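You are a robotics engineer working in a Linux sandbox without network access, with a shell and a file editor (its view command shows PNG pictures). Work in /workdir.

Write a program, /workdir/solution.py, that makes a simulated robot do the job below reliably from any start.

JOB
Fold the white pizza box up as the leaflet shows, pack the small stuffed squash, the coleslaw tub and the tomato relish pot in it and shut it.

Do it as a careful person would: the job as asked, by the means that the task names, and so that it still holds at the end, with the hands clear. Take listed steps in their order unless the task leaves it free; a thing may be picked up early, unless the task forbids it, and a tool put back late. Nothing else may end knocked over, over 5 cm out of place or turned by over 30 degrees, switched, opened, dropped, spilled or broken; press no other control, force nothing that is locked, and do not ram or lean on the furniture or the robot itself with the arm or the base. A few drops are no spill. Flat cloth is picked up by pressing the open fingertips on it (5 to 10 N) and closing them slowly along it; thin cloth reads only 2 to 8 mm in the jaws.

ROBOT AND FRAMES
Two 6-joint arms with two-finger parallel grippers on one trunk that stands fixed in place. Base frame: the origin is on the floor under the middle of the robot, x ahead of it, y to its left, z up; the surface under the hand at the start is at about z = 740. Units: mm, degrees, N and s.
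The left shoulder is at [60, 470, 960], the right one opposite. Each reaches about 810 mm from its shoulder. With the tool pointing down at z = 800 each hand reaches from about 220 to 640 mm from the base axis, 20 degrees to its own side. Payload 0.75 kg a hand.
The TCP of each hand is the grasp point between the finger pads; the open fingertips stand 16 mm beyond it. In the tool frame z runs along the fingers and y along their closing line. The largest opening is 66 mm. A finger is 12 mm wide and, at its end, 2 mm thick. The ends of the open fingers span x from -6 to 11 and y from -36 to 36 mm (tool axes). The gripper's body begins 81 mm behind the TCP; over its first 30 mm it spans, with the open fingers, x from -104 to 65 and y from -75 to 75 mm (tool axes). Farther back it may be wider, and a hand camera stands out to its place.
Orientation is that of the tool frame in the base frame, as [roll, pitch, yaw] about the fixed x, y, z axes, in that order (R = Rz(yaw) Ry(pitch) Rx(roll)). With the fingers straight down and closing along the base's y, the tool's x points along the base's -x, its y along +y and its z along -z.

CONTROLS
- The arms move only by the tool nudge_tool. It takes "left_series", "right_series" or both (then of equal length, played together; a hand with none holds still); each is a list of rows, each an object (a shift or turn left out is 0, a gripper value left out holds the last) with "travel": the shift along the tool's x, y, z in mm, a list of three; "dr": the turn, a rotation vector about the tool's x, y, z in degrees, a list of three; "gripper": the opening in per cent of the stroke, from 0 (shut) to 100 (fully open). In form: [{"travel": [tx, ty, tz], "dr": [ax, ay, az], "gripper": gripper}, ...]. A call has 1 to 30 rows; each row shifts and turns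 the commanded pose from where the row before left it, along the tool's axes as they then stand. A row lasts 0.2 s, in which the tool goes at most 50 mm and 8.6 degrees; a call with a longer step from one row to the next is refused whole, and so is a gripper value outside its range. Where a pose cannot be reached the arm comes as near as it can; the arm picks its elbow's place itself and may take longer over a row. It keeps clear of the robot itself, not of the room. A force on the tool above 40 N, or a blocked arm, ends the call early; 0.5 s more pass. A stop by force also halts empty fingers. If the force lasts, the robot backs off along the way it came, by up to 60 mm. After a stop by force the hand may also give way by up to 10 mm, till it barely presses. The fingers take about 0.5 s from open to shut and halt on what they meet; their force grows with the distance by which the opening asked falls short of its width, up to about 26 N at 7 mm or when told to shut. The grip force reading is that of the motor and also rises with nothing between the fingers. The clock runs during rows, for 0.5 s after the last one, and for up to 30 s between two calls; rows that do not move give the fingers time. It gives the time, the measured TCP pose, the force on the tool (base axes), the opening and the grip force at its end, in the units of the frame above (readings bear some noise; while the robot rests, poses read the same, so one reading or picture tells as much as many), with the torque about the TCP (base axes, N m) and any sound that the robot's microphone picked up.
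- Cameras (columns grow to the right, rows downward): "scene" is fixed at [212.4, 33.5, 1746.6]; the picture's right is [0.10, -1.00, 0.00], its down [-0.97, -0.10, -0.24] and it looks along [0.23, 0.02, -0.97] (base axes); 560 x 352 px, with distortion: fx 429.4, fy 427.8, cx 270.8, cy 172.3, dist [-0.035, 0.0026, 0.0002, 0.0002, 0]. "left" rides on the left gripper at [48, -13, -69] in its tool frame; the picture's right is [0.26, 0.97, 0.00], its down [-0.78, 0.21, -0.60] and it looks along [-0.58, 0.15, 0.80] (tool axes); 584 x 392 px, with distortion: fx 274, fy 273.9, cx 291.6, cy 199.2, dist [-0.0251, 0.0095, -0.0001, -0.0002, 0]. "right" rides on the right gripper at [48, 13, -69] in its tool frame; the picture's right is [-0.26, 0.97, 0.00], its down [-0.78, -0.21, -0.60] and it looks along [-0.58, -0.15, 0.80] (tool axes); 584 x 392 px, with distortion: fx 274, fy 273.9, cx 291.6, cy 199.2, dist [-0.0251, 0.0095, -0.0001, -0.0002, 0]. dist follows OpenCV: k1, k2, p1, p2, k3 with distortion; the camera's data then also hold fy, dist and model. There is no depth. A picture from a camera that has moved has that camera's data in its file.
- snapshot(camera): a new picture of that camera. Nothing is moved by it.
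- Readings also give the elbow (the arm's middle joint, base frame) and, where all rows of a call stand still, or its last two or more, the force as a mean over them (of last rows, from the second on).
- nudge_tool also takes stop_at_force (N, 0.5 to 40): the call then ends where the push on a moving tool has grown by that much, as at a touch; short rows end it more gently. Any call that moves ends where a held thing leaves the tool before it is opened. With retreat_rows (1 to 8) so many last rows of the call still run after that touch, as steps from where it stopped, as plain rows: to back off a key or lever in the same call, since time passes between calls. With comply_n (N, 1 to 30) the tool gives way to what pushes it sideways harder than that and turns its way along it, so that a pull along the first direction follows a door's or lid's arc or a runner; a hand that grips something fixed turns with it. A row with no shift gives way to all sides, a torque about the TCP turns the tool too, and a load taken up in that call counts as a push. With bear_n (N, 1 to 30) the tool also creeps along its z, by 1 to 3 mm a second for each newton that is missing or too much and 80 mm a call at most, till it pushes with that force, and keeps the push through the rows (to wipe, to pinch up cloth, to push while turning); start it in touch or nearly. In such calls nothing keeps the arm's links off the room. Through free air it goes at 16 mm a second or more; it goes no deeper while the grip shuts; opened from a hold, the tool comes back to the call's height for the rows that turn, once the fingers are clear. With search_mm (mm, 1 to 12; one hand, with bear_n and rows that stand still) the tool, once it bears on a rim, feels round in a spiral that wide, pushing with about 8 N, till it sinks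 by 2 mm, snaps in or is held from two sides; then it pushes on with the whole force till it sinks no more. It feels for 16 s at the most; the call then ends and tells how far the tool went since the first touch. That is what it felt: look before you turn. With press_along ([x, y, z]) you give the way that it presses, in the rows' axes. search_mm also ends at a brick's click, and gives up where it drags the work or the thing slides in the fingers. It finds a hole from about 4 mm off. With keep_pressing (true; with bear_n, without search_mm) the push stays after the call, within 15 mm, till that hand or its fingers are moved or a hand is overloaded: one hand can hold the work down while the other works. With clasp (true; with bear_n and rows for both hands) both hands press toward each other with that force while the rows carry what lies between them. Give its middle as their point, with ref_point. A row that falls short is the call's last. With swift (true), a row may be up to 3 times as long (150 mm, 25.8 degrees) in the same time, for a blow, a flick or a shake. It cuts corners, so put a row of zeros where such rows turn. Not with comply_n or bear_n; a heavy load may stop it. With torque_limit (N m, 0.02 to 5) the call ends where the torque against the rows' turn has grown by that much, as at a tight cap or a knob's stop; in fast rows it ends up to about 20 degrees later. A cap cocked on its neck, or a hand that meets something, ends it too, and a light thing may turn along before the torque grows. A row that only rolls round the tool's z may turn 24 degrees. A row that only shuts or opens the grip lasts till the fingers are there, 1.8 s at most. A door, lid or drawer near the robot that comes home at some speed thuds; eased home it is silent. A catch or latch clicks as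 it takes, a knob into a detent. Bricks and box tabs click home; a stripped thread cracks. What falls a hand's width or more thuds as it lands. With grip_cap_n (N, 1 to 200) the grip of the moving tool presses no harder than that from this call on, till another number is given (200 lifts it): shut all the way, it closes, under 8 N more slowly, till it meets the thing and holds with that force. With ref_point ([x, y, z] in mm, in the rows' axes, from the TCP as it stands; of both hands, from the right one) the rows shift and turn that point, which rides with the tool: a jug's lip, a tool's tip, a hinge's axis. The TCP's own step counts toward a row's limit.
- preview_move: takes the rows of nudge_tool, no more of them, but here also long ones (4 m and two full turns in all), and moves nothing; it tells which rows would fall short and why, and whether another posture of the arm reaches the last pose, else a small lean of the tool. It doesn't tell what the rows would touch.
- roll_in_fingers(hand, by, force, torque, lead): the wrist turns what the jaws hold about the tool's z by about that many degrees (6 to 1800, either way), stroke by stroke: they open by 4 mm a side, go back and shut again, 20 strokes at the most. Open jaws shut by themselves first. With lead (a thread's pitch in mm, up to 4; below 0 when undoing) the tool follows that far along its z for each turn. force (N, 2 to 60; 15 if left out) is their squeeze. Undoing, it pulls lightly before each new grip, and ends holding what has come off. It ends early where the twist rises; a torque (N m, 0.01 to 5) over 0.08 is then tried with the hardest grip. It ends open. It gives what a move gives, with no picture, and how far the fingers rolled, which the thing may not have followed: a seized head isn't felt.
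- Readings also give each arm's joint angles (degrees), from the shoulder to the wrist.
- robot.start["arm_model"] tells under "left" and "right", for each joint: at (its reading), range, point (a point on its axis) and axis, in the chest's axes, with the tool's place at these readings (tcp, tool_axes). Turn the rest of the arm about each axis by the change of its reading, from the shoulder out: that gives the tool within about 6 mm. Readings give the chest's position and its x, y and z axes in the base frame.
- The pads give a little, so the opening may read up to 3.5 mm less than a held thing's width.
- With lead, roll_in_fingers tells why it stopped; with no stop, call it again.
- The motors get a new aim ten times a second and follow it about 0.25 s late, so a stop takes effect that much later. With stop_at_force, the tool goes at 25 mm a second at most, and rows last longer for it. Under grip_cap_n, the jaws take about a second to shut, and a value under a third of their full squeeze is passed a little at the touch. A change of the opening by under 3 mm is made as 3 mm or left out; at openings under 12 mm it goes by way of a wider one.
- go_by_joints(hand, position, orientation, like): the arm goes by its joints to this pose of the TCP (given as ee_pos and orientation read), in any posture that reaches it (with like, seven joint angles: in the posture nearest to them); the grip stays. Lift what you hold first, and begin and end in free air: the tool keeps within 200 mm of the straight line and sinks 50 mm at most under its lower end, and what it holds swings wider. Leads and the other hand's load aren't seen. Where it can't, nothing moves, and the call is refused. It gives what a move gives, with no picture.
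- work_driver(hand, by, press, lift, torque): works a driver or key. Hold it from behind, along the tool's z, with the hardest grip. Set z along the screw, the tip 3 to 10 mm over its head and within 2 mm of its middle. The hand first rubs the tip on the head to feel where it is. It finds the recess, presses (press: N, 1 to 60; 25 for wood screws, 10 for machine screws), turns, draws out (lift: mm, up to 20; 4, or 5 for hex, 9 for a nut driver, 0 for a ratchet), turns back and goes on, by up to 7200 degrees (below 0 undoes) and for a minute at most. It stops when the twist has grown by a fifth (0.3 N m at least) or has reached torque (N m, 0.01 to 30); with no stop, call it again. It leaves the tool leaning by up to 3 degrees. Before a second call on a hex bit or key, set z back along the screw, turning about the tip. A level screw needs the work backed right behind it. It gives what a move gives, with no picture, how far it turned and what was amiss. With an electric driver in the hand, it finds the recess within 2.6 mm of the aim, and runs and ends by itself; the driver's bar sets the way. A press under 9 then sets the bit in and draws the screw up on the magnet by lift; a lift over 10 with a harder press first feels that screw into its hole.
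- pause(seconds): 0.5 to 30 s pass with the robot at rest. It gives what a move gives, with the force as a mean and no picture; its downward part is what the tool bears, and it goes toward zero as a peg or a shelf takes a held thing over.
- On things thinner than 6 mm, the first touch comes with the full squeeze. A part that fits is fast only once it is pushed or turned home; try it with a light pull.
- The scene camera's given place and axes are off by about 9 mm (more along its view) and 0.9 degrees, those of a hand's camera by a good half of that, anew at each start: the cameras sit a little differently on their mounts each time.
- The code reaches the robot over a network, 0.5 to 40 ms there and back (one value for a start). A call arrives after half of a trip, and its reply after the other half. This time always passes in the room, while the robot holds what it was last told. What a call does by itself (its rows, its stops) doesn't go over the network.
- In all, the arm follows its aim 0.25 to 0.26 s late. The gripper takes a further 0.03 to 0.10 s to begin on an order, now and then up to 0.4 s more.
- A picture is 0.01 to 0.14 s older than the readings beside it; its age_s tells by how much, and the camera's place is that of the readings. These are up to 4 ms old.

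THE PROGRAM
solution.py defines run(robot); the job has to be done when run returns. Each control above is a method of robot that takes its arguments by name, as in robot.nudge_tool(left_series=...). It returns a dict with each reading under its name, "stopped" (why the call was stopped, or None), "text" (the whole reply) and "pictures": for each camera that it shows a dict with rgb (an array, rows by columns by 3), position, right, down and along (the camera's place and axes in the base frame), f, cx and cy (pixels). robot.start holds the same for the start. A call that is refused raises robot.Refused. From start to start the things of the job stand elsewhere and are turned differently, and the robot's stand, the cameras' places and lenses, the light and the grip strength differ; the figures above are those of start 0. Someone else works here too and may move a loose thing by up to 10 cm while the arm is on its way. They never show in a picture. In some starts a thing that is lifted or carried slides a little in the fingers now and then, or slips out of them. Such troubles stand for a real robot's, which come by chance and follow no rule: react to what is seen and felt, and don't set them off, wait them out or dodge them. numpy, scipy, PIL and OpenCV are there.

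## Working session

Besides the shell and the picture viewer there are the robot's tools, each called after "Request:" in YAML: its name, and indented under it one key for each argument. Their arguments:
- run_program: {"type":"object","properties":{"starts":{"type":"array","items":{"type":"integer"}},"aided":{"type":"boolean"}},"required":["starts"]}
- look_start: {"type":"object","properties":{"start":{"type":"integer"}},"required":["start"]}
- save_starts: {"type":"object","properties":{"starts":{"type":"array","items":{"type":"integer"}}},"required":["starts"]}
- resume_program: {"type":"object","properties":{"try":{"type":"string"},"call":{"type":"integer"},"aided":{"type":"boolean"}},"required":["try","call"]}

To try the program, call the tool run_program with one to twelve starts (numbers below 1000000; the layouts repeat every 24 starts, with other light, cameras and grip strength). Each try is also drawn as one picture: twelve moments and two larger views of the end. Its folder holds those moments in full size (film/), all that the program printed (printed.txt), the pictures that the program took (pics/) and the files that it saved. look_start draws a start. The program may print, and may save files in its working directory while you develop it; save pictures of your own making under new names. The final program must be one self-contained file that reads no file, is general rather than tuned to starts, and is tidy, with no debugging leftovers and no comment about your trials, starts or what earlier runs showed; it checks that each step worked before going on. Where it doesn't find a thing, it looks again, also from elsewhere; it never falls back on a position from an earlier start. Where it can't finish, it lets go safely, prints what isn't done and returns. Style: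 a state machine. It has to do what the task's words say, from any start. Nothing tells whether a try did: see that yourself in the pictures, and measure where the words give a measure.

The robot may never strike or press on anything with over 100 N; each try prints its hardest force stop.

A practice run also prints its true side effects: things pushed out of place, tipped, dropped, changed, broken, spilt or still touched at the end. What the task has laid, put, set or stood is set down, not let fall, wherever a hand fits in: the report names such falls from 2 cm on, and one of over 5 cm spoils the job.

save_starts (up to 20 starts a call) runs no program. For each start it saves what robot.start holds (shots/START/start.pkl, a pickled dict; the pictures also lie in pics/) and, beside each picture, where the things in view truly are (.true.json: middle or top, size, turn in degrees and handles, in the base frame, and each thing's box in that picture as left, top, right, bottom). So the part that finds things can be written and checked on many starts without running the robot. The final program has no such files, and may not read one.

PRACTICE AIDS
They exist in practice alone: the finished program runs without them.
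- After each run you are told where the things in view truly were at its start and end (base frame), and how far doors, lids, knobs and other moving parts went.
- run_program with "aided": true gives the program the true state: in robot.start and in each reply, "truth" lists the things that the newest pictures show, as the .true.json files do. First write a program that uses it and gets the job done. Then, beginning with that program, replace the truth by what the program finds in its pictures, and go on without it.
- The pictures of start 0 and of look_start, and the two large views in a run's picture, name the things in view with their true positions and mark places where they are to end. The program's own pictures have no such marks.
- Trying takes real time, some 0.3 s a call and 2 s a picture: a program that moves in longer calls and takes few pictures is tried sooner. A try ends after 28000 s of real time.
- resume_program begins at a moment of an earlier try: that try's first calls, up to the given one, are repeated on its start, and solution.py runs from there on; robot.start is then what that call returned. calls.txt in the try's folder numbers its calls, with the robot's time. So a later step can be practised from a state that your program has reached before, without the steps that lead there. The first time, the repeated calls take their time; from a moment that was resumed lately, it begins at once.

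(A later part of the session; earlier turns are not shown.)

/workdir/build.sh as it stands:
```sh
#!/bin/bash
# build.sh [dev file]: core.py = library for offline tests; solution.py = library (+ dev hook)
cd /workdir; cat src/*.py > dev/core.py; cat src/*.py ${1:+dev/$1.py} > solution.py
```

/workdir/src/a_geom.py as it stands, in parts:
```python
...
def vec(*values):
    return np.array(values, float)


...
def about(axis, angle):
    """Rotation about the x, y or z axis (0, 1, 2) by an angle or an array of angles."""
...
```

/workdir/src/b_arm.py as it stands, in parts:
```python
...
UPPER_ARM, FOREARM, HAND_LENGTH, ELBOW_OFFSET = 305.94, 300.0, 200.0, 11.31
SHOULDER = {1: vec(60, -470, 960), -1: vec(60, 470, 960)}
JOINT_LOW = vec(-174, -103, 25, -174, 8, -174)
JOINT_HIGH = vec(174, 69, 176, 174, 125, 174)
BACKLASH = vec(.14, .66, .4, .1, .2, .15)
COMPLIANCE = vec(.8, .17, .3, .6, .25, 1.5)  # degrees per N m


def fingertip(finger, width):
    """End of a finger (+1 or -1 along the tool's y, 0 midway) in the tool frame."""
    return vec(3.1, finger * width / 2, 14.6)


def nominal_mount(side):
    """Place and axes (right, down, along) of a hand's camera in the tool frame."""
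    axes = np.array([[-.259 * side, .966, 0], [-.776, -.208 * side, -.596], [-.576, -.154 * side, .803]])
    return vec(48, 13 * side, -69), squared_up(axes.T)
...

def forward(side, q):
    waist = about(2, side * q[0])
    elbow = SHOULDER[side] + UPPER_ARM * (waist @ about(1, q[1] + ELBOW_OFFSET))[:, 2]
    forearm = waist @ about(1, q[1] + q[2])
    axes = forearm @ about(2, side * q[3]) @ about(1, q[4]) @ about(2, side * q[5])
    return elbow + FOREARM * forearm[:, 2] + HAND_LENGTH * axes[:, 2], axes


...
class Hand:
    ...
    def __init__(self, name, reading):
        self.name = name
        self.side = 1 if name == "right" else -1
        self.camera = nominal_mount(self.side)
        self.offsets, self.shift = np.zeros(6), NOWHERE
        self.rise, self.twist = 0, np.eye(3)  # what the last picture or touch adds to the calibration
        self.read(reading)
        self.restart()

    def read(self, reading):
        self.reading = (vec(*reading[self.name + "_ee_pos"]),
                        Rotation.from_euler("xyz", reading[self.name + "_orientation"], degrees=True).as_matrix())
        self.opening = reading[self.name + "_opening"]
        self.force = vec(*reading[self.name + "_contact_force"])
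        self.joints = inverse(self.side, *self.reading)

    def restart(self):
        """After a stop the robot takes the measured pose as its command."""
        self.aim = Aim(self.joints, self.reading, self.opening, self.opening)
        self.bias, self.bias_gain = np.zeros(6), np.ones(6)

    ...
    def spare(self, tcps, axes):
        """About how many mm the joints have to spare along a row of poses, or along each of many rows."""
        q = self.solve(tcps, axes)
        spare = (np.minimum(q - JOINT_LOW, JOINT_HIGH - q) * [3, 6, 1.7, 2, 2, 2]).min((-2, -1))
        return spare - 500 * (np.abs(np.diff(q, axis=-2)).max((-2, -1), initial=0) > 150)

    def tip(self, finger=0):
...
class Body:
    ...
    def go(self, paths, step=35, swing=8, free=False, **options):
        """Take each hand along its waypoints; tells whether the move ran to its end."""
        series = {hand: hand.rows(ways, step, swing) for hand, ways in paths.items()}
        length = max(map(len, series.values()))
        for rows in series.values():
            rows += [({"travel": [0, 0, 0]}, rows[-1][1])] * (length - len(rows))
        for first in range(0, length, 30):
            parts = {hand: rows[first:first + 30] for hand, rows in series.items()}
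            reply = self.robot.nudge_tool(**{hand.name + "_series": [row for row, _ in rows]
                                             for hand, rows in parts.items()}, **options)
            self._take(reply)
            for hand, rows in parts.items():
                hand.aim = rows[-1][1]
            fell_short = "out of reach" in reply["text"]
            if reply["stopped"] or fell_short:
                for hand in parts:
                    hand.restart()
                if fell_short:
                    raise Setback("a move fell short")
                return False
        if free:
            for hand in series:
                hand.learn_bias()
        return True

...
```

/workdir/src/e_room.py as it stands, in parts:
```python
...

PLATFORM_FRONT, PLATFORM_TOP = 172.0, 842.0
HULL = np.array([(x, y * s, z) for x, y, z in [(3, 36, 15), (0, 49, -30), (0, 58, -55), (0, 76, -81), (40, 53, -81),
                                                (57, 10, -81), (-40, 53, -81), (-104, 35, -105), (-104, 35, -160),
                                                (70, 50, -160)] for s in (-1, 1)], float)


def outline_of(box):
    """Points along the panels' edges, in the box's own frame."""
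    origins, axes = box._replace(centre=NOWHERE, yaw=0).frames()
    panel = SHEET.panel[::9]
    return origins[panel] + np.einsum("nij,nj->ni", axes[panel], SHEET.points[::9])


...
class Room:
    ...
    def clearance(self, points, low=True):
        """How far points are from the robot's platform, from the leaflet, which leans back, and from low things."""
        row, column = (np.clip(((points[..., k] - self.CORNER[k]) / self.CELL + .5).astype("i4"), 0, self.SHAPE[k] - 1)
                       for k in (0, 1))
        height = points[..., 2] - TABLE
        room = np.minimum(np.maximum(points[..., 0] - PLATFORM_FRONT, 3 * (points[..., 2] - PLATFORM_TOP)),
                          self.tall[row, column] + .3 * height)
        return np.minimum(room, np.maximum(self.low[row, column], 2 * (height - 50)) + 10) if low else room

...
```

```bash
cd /workdir; sed -n '/call 32 t/,/call 59 t/p' runs/086_start22/out.txt | grep -E "^   [0-9]+ |STOP" | cut -c1-210; sed -n '/call 103 t/,/call 107 t/p' runs/086_start22/out.txt | grep -E "^   [0-9]+ " | cut -c1-210; echo; sed -n '/== raise_sides/,$p' runs/086_start12/out.txt | cut -c1-200 | head -62
```

```text
   33 travel:392<approach r e [1.2 0.7 -2.1] tip [90.8 50.8 75.4] F [0.5 0.3 0.4] op 65.8/0 box 305,-292 -2
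   35 home_in:370<land r e [1.0 -0.8 0.5] tip [84.6 49.5 9.6] F [0.6 0.6 1.2] op 65.8/0 box 305,-292 -2
   36 touch:1164<land r e [-0.5 -1.2 0.8] tip [83.2 49.2 3.7] F [2.4 0.0 26.3] op 65.5/0 box 305,-292 -2
   38 land:1305<carry_out r e [-2.2 -2.6 -0.2] tip [83.6 49.9 2.9] F [7.4 3.3 19.4] op 64.4/0 box 303,-293 -2
   39 bend:1331<carry_out r e [-2.2 -2.8 -0.0] tip [82.9 49.7 3.1] F [9.2 3.6 20.5] op 62.7/10 box 303,-293 -2
   40 bend:1332<carry_out r e [-3.4 -5.7 -0.4] tip [90.0 47.4 3.0] F [1.5 -1.9 23.8] op 54.0/10 fs=38 box 297,-294 -2
   41 bend:1332<carry_out r e [-2.2 -6.3 -1.2] tip [95.7 47.9 3.6] F [4.6 0.5 12.8] op 46.8/4 fs=53 box 294,-295 -2
  STOP stopped in row 3 (right hand): the force on the tool passed its limit at 40 N (the readings are from after the
   42 bend:1332<carry_out r e [0.0 0.0 0.0] tip [100.0 48.2 4.0] F [0.2 -0.3 5.4] op 43.7/5 fs=58 box 293,-295 -2
   43 straighten:1361<carry_out r e [-0.6 -5.6 -0.3] tip [100.4 49.7 2.8] F [-1.7 -2.7 23.9] op 65.8/0 fs=27 box 288,-298 -1
   44 withdraw:1149<carry_out r e [-0.6 -0.2 -4.7] tip [94.1 51.5 83.7] F [1.2 1.1 -3.2] op 66.1/0 box 290,-294 -1
   46 travel:392<approach r e [-2.2 0.2 -0.4] tip [83.5 49.4 77.6] F [4.6 2.7 -1.8] op 66.1/0 box 290,-294 -1
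   48 home_in:370<land r e [-0.8 0.5 1.2] tip [78.6 49.8 9.8] F [0.2 0.9 1.4] op 66.1/0 box 290,-294 -1
   49 touch:1164<land r e [-3.2 -0.4 -0.0] tip [77.2 48.9 2.9] F [3.9 2.2 11.5] op 65.8/0 box 289,-294 -1
   51 land:1305<carry_out r e [-0.0 -1.2 0.0] tip [77.2 49.2 2.9] F [7.6 2.6 29.8] op 65.8/0 box 289,-294 -1
   52 bend:1331<carry_out r e [-1.1 -1.6 -0.1] tip [77.3 49.7 2.8] F [8.0 3.0 18.6] op 65.5/10 box 288,-295 -1
   53 bend:1332<carry_out r e [-2.8 -3.3 0.2] tip [78.4 49.2 3.0] F [1.0 -0.5 23.3] op 59.4/9 fs=51 box 285,-296 -1
   54 bend:1332<carry_out r e [-2.6 -3.7 -1.2] tip [93.4 50.1 3.5] F [2.1 -3.2 26.2] op 44.8/8 fs=62 box 274,-299 0
   55 bend:1332<carry_out r e [4.8 -3.7 0.4] tip [98.5 50.0 3.9] F [8.2 -0.4 20.7] op 40.0/9 fs=74 box 274,-299 0
   56 bend:1336<carry_out r e [11.9 -3.2 8.8] tip [98.4 50.6 3.9] F [9.3 -2.3 29.6] op 40.0/12 box 274,-299 0
  STOP stopped in row 2 (right hand): the force on the tool passed its limit at 41 N (the readings are from after the
   57 straighten:1361<carry_out r e [0.0 0.0 0.0] tip [98.5 50.6 3.2] F [-0.3 0.1 1.1] op 45.4/5 fs=66 box 273,-299 0
   58 withdraw:1149<carry_out r e [-3.1 -1.1 -1.6] tip [89.7 53.3 86.5] F [-0.2 -0.3 -2.8] op 66.1/0 fs=39 box 271,-301 1
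   104 travel:392<approach r e [-0.9 -0.5 -6.9] tip [-96.8 48.5 70.8] F [-1.1 -2.6 0.4] op 65.8/0 box 383,-354 -9
   107 let_go:409<run r e [-4.1 -3.6 -4.1] tip [-135.3 46.0 115.6] F [0.9 0.1 -3.1] op 65.8/0 box 383,-354 -9

== raise_sides call 16 t 34 cpu 6 angles 
 STEP Stroke {'crease': 'fs', 'finger': -1, 'middle': array([101.5, -45.0, 2.8])} margin 42 at [421.4 -162.4] 0 cpu 0.0
   17 travel:392<approach r e [-3.3 6.0 -2.4] tip [90.3 -37.3 75.5] F [-6.6 -4.4 0.9] op 65.9/0 box 422,-164 0
  LOOK 9 right 75 0.96 blur 1.5 moved [1.7 1.8] -0.0 err [1.1 3.4] 0.2 rise 0.3 [-0.1 0.2] 0.1s
   19 home_in:370<land r e [1.2 0.7 -0.2] tip [90.6 -40.7 13.6] F [5.5 2.3 -0.8] op 65.9/0 box 422,-164 0
   20 rock:1314<land r e [0.1 0.1 0.3] tip [89.7 -41.3 8.0] F [5.4 2.0 22.8] op 65.5/0 box 422,-164 0
   21 rock:1316<land r e [-1.5 -1.1 0.2] tip [88.4 -42.3 3.2] F [8.9 4.6 13.7] op 64.7/0 box 422,-164 0
  LOOK 10 right 49 0.95 blur 1.4 moved [-0.3 -0.7] -0.0 err [0.8 2.7] 0.1 rise 0.0 [0.0 0.1] 0.0s
   23 land:1305<carry_out r e [-2.3 -0.8 -0.1] tip [89.0 -42.7 2.6] F [3.8 0.7 25.1] op 64.0/0 box 420,-164 0
   24 bend:1331<carry_out r e [-1.1 -0.9 -0.4] tip [88.3 -42.9 2.6] F [5.7 1.2 24.2] op 62.4/11 box 421,-164 0
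   25 bend:1332<carry_out r e [-1.8 -1.8 -0.2] tip [88.0 -42.7 2.5] F [8.5 4.2 22.1] op 61.6/10 fs=14 box 420,-165 0
   26 bend:1332<carry_out r e [-2.3 -2.0 -0.1] tip [87.6 -42.9 2.6] F [6.4 2.6 22.9] op 60.5/10 fs=29 box 420,-165 0
   27 bend:1332<carry_out r e [-1.7 -3.1 -1.4] tip [95.2 -44.2 2.9] F [7.2 2.5 17.6] op 52.6/8 fs=37 box 416,-165 0
   28 straighten:1361<carry_out r e [-0.1 -1.5 0.1] tip [95.5 -43.1 2.6] F [-3.5 -1.9 23.4] op 65.9/0 fs=15 box 415,-165 0
   29 withdraw:1149<carry_out r e [-2.2 -0.9 -7.8] tip [87.1 -43.3 80.3] F [-0.2 0.5 -2.1] op 65.9/0 box 417,-164 0
  LOOK 11 right 95 0.98 blur 1.3 moved [-4.8 0.3] -0.1 err [1.1 3.0] 0.0 rise -0.2 [-0.0 -0.0] fs 15(15)~1.4 0.3s
== raise_sides call 30 t 52 cpu 6 angles fs=15
 STEP Stroke {'crease': 'fs', 'finger': -1, 'middle': array([101.5, -45.0, 2.8])} margin 42 at [418.1 -161.0] 0 cpu 0.0
   31 travel:392<approach r e [2.1 -1.3 -0.2] tip [94.4 -43.1 77.5] F [-5.0 -3.2 1.0] op 65.9/0 box 417,-164 0
  LOOK 12 right 90 0.98 blur 1.3 moved [0.0 -0.0] -0.0 err [1.1 3.0] -0.0 rise 0.1 [0.0 -0.0] 0.1s
   33 home_in:370<land r e [1.9 1.2 2.1] tip [88.3 -40.7 10.7] F [3.2 1.7 -0.3] op 65.9/0 box 417,-164 0
   34 home_in:374<land r e [-0.0 0.1 -0.5] tip [86.3 -41.9 8.3] F [3.7 1.7 -0.8] op 65.9/0 box 417,-164 0
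   35 touch:1164<land r e [-1.1 -0.9 -0.1] tip [85.7 -43.0 2.7] F [2.5 0.5 20.3] op 65.1/0 box 417,-164 0
  LOOK 13 right 46 0.95 blur 1.4 moved [0.6 -0.3] -0.0 err [1.6 2.7] -0.1 rise 0.1 [0.1 0.0] 0.1s
   37 land:1305<carry_out r e [-0.7 -0.6 0.0] tip [85.6 -42.9 2.9] F [11.8 5.7 29.4] op 64.7/0 box 417,-164 0
   38 bend:1331<carry_out r e [-4.0 -2.0 -0.4] tip [84.7 -43.2 2.8] F [5.2 1.2 19.5] op 63.2/11 box 414,-165 0
   39 bend:1332<carry_out r e [-5.0 -3.3 0.1] tip [84.9 -42.8 2.9] F [5.7 1.1 23.4] op 60.5/11 fs=38 box 413,-165 -1
   40 bend:1332<carry_out r e [-4.4 -4.7 -1.4] tip [95.1 -45.0 3.1] F [1.7 -0.9 21.4] op 49.5/6 fs=52 box 406,-166 0
   41 bend:1332<carry_out r e [-0.2 -4.8 -1.8] tip [100.5 -45.1 3.3] F [6.4 1.0 22.4] op 44.9/4 fs=64 box 404,-166 0
   42 straighten:1361<carry_out r e [0.8 -2.6 0.5] tip [100.9 -42.2 2.9] F [-1.9 -2.5 22.7] op 65.5/0 fs=30 box 403,-167 0
   43 withdraw:1149<carry_out r e [-1.6 -4.1 -8.2] tip [93.0 -44.6 79.8] F [-0.2 -0.3 -2.6] op 65.9/0 box 404,-166 0
  LOOK 14 right 58 0.85 blur 1.6 moved [-14.5 -2.1] -0.2 err [0.1 2.7] -0.3 rise -0.4 [0.0 0.0] fs 30(30)~1.2 0.4s
== raise_sides call 44 t 69 cpu 7 angles fs=30
 STEP Stroke {'crease': 'fs', 'finger': -1, 'middle': array([101.5, -45.0, 2.8])} margin 40 at [404.1 -163.3] -0 cpu 0.0
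   45 travel:392<approach r e [-1.3 0.8 -5.0] tip [83.9 -42.1 73.0] F [7.3 3.3 -1.6] op 65.9/0 box 404,-166 0
  LOOK 15 right 78 0.88 blur 1.4 moved [-0.1 0.1] -0.0 err [-0.0 2.7] -0.3 rise 0.1 [0.0 -0.0] 0.1s
   47 home_in:370<land r e [2.2 0.8 2.8] tip [81.8 -41.8 11.4] F [3.4 2.3 0.0] op 65.9/0 box 404,-166 0
   48 home_in:374<land r e [0.4 -0.2 1.6] tip [79.9 -42.8 10.4] F [1.8 1.4 0.1] op 65.9/0 box 404,-166 0
   49 touch:1164<land r e [-1.8 -1.0 -0.2] tip [77.7 -43.7 2.7] F [5.5 2.6 21.7] op 65.5/0 box 404,-166 0
  LOOK 16 right 45 0.87 blur 1.2 moved [0.9 0.4] -0.2 err [0.9 3.1] -0.5 rise 0.1 [0.1 0.1] 0.1s
   51 land:1305<carry_out r e [-0.6 -1.2 0.1] tip [77.6 -43.7 2.9] F [9.6 4.6 27.4] op 65.1/0 box 404,-166 0
   52 bend:1331<carry_out r e [-3.1 -1.9 -0.2] tip [78.6 -42.0 2.9] F [6.7 1.7 20.1] op 61.6/6 fs=37 box 402,-167 -1
   53 bend:1332<carry_out r e [-6.7 -2.5 -1.8] tip [77.7 -42.5 2.5] F [2.2 0.5 25.0] op 48.0/0 fs=72 box 402,-167 -1
   54 bend:1332<carry_out r e [-6.6 -2.5 -3.1] tip [78.0 -42.7 2.5] F [0.4 0.9 20.4] op 38.2/0 fs=97 box 402,-167 -1
   55 bend:1332<carry_out r e [-6.0 -2.6 -4.1] tip [77.9 -42.7 2.5] F [-4.2 0.7 25.4] op 26.5/0 fs=122 box 402,-167 -1
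   56 bend:1336<carry_out r e [-2.8 -2.5 -0.8] tip [77.3 -44.2 2.3] F [-2.3 -1.0 27.8] op 18.3/0 fs=133 box 402,-167 0
   57 straighten:1361<carry_out r e [-2.8 -0.6 -0.4] tip [78.3 -42.3 2.6] F [-1.9 -1.2 19.7] op 65.1/0 fs=70 box 401,-167 0
   58 withdraw:1149<carry_out r e [-3.5 -1.9 -4.5] tip [71.3 -44.6 83.6] F [-1.3 0.3 -2.3] op 65.5/0 box 403,-166 0
  LOOK 17 right 60 0.87 blur 1.2 moved [-1.1 -1.2] 0.0 err [0.7 2.0] -0.5 rise -0.9 [-0.1 -0.1] fs 70(70)~0.4 0.6s
== raise_sides call 59 t 86 cpu 8 angles fs=70
 STEP Stroke {'crease': 'fs', 'finger': -1, 'middle': array([101.5, -45.0, 2.8])} margin 40 at [403.7 -164.0] -0 cpu 0.0
   60 travel:392<approach r e [-1.8 0.8 -1.9] tip [60.3 -42.6 76.0] F [5.1 3.9 -1.4] op 65.5/0 box 403,-166 0
  LOOK 18 right 70 0.89 blur 0.6 moved [-0.4 -0.7] -0.1 err [0.3 1.3] -0.5 rise -0.1 [-0.0 0.1] 0.1s
   62 home_in:370<land r e [2.4 1.0 3.7] tip [58.1 -43.2 12.3] F [2.4 1.7 0.5] op 65.5/0 box 403,-166 0
   63 home_in:374<land r e [-0.0 0.1 0.8] tip [55.6 -44.0 9.4] F [0.5 0.2 0.2] op 65.5/0 box 403,-166 0
   64 touch:1164<land r e [-1.4 -0.7 -1.2] tip [54.3 -44.7 1.7] F [4.3 1.6 20.8] op 65.1/0 box 403,-166 0
  LOOK 19 right 28 0.79 blur 1.1 moved [1.1 0.0] 0.0 err [1.4 1.3] -0.5 rise 0.1 [-0.1 -0.0] 0.1s
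   66 land:1305<carry_out r e [-1.4 -0.8 0.0] tip [53.9 -44.8 2.9] F [11.2 5.1 26.9] op 64.0/0 box 403,-166 0
   67 sweep:1348<carry_out r e [-4.4 -3.2 0.4] tip [53.1 -44.3 2.9] F [1.0 0.8 19.1] op 49.9/0 fs=111 box 400,-168 -1
   68 sweep:1348<carry_out r e [-3.4 -3.4 0.5] tip [54.7 -44.9 3.3] F [3.8 0.6 15.8] op 32.0/1 fs=137 ffe=-4 fbe=-4 box 400,-168 -1
   69 sweep:1348<carry_out r e [2.0 -3.1 4.6] tip [59.0 -44.5 6.7] F [0.9 -1.6 21.4] op 24.6/6 fs=144 ffe=-15 fbe=-15 box 400,-168 -1
   71 sweep:1350<carry_out r e [-2.4 -2.5 -0.0] tip [57.4 -44.2 3.0] F [-1.7 -1.4 16.9] op 55.8/0 fs=96 ffe=-11 fbe=-12 box 399,-168 -1
```

```bash
cd /workdir; python3 - <<'E'
import re
def sub(f,a,b):
    s=open(f).read(); assert s.count(a)==1,(f,a,s.count(a)); open(f,'w').write(s.replace(a,b))
sub('src/b_arm.py','''def forward(side, q):
    waist = about(2, side * q[0])
    elbow = SHOULDER[side] + UPPER_ARM * (waist @ about(1, q[1] + ELBOW_OFFSET))[:, 2]
    forearm = waist @ about(1, q[1] + q[2])
    axes = forearm @ about(2, side * q[3]) @ about(1, q[4]) @ about(2, side * q[5])
    return elbow + FOREARM * forearm[:, 2] + HAND_LENGTH * axes[:, 2], axes
''','''def forward(side, joints):
    q = np.moveaxis(joints, -1, 0)
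    waist = about(2, side * q[0])
    elbow = SHOULDER[side] + UPPER_ARM * (waist @ about(1, q[1] + ELBOW_OFFSET))[..., 2]
    forearm = waist @ about(1, q[1] + q[2])
    axes = forearm @ about(2, side * q[3]) @ about(1, q[4]) @ about(2, side * q[5])
    return elbow + FOREARM * forearm[..., 2] + HAND_LENGTH * axes[..., 2], axes
''')
sub('src/e_room.py','''PLATFORM_FRONT, PLATFORM_TOP = 172.0, 842.0
HULL = np.array([(x, y * s, z) for x, y, z in [(3, 36, 15), (0, 49, -30), (0, 58, -55), (0, 76, -81), (40, 53, -81),
                                                (57, 10, -81), (-40, 53, -81), (-104, 35, -105), (-104, 35, -160),
                                                (70, 50, -160)] for s in (-1, 1)], float)


def outline_of''','''def outline_of''')
sub('src/b_arm.py','''COMPLIANCE = vec(.8, .17, .3, .6, .25, 1.5)  # degrees per N m
''','''COMPLIANCE = vec(.8, .17, .3, .6, .25, 1.5)  # degrees per N m
PLATFORM_FRONT, PLATFORM_TOP = 172.0, 842.0
HULL = np.array([(x, y * s, z) for x, y, z in [(3, 36, 15), (0, 49, -30), (0, 58, -55), (0, 76, -81), (40, 53, -81),
                                                (57, 10, -81), (-40, 53, -81), (-104, 35, -105), (-104, 35, -160),
                                                (70, 50, -160)] for s in (-1, 1)], float)


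def off_platform(points):
    """How far points are from the platform that the robot stands on."""
    return np.maximum(points[..., 0] - PLATFORM_FRONT, 3 * (points[..., 2] - PLATFORM_TOP))
''')
sub('src/e_room.py','''        room = np.minimum(np.maximum(points[..., 0] - PLATFORM_FRONT, 3 * (points[..., 2] - PLATFORM_TOP)),
                          self.tall[row, column] + .3 * height)
''','''        room = np.minimum(off_platform(points) + 6, self.tall[row, column] + .3 * height)
''')
sub('src/b_arm.py','''        spare = (np.minimum(q - JOINT_LOW, JOINT_HIGH - q) * [3, 6, 1.7, 2, 2, 2]).min((-2, -1))
        return spare - 500 * (np.abs(np.diff(q, axis=-2)).max((-2, -1), initial=0) > 150)
''','''        read_tcps, read_axes = forward(self.side, q)
        spare = np.minimum(np.minimum(q - JOINT_LOW, JOINT_HIGH - q) * [3, 6, 1.7, 2, 2, 2],
                           off_platform(read_tcps[..., None, :] + HULL @ np.swapaxes(read_axes, -1, -2)).min(-1)[..., None] + 4)
        return spare.min((-2, -1)) - self.caution - 500 * (np.abs(np.diff(q, axis=-2)).max((-2, -1), initial=0) > 150)
''')
sub('src/b_arm.py','''        self.read(reading)
        self.restart()
''','''        self.caution = 0  # reach that is given up after moves have fallen short
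        self.read(reading)
        self.restart()
''')
sub('src/b_arm.py','''                    hand.restart()
                if fell_short:''','''                    hand.restart()
                    hand.caution += 4 * fell_short
                if fell_short:''')
E
./build.sh hook; cat dev/fake.py | head -70; timeout 500 python3 dev/fake.py 22 2>&1 | tail -40 | cut -c1-200
```

```text
# planner dry run with a perfect robot: fake.py [-v] starts...
from core import *
import core,pickle,sys,time,glob,json
np.set_printoptions(precision=0,suppress=True,linewidth=200)
class Robot:
    class Refused(Exception): pass
    def __init__(s,st):
        s.start=pickle.load(open(f'../shots/{st}/start.pkl','rb')); s.t=0; s.calls=0
        s.p={h:[vec(*s.start[h+'_ee_pos']),Rotation.from_euler('xyz',s.start[h+'_orientation'],degrees=True).as_matrix(),66.] for h in('left','right')}
    def reply(s):
        r=dict(text='',stopped=None); s.calls+=1
        for h,(p,R,w) in s.p.items(): r.update({h+'_ee_pos':p,h+'_orientation':Rotation.from_matrix(R).as_euler('xyz',degrees=True),h+'_opening':w,h+'_contact_force':[0,0,0]})
        return r
    def pause(s,seconds): s.t+=seconds; return s.reply()
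    def nudge_tool(s,**k):
        for h in s.p:
            for row in k.get(h+'_series',[]):
                p,R,w=s.p[h]; s.p[h]=[p+R@row['travel'],R@turn(row.get('dr',[0,0,0])),max(row['gripper']*.66,3) if 'gripper' in row else w]
        s.t+=.5+.2*max(len(v) for n,v in k.items() if n.endswith('series')); return s.reply()
core.COMPLIANCE[:]=0; core.BACKLASH[:]=1e-6
def see(s,hand,doubts=None): s.box=s.box._replace(doubts=np.full(15,1.)); s.robot.t+=1; return True
Workplace.see=see
def expect(s,panel,angle,beside=()):
    b=s.box; a=b.angles[panel]
    if panel in(1,2):
        angle=min(angle,83); b=b.moved(b.axes@X*(4 if panel==1 else -7))
    if panel==7: angle=min(angle,44); b=b.moved(b.axes@Y*-5)
    s.box=b.bent(panel,angle,1)
Workplace.expect=expect
core.Stroke.rock=lambda s,w:-2.4
_l=Lock.carry_out
def lock(s,w):
    _l(s,w)
Lock.carry_out=lock
V='-v' in sys.argv; OUT=[]
_c=Workplace.choose
def choose(s,t,l=()):
    st=_c(s,t,l); m=st.margin(s,Places.of(s.box))[0]; n=type(st).__name__[:4]+str(getattr(st,'crease',[''])[0])
    if V: print('   ',n,'%.0f'%m,s.box.centre[:2],round(s.box.yaw))
    if m<25: OUT.append('%s!%.0f'%(n,m))
    return st
Workplace.choose=choose
for c in(Drag,Slide):
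    def wrap_(f):
        def g(s,w,p): OUT.append('>%.0f,%.0f,%.0f'%(*p[-1].centre[:2],p[-1].yaw)); return f(s,w,p)
        return g
    c.carry=wrap_(c.carry)
for n,f in list(vars(Job).items()):
    if callable(f) and f.__code__.co_argcount==1 and n[0]!='_' and n!='locked':
        def w_(f,n):
            def g(s):
                if getattr(s,'now',0)!=n: s.now=n; OUT.append(n.split('_')[-1][:5].upper())
                return f(s)
            return g
        setattr(Job,n,w_(f,n))
def setup(st):
    job=Job(Robot(st)); w=job.work; T=json.load(open(f'../shots/{st}/pics/000_scene.true.json'))['things']; b=T[0]; w.box=Box(vec(*b['centre'][:2],740),wrap(b['yaw']-180)); job.T=T
    f=sorted(sum((glob.glob(f'../runs/*_start{st+24*k}/room.pkl') for k in range(1)),[]))
    if f: w.room=Room.__new__(Room); vars(w.room).update(pickle.load(open(f[-1],'rb')))
    else:
        from t4 import room_for
        w.room=Room(w.box,[room_for(st)[2]])
    w.park(w.hands.values(),80); return job
if __name__=='__main__':
  for st in [int(a) for a in sys.argv[1:] if a!='-v'] or range(24):
    OUT.clear(); t0=time.process_time(); job=setup(st); b=job.work.box; job.run('raise_sides'); print(st,b.centre[:2],round(b.yaw),*OUT,'t=%.0f calls %d cpu %.1f'%(job.work.robot.t,job.work.robot.calls,time.process_time()-t0))
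Traceback (most recent call last):
  File "/workdir/dev/fake.py", line 66, in <module>
    OUT.clear(); t0=time.process_time(); job=setup(st); b=job.work.box; job.run('raise_sides'); print(st,b.centre[:2],round(b.yaw),*OUT,'t=%.0f calls %d cpu %.1f'%(job.work.robot.t,job.work.robot.call
                                             ~~~~~^^^^
  File "/workdir/dev/fake.py", line 57, in setup
    job=Job(Robot(st)); w=job.work; T=json.load(open(f'../shots/{st}/pics/000_scene.true.json'))['things']; b=T[0]; w.box=Box(vec(*b['centre'][:2],740),wrap(b['yaw']-180)); job.T=T
            ~~~~~^^^^
  File "/workdir/dev/fake.py", line 8, in __init__
    s.start=pickle.load(open(f'../shots/{st}/start.pkl','rb')); s.t=0; s.calls=0
                        ~~~~^^^^^^^^^^^^^^^^^^^^^^^^^^^^^^^^^
FileNotFoundError: [Errno 2] No such file or directory: '../shots/22/start.pkl'
```

```bash
cd /workdir/dev; timeout 500 python3 fake.py 22 9 18 2>&1 | tail -40 | cut -c1-400
```

```text
22 [ 311. -292.] -2 SIDES Stro2!25 >384,-390,-10 Stro1!17 Stro1!18 Stro1!18 Stro1!19 EARS >324,-390,20 >300,-370,0 >372,-290,-10 >384,-270,-10 >384,-230,-10 Orbi!9 ROLL FRONT FRONT EARS FLAPS >300,-450,30 >312,-430,20 t=661 calls 325 cpu 2.7
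9 [ 440. -197.] -14 SIDES >372,-210,-10 EARS >444,-210,-30 ROLL >396,-250,0 FRONT FRONT EARS FLAPS >324,-450,20 t=606 calls 303 cpu 1.8
18 [ 511. -321.] 9 SIDES >468,-290,-40 EARS ROLL >444,-370,-20 FRONT FRONT EARS FLAPS >420,-390,20 t=597 calls 296 cpu 1.9
```

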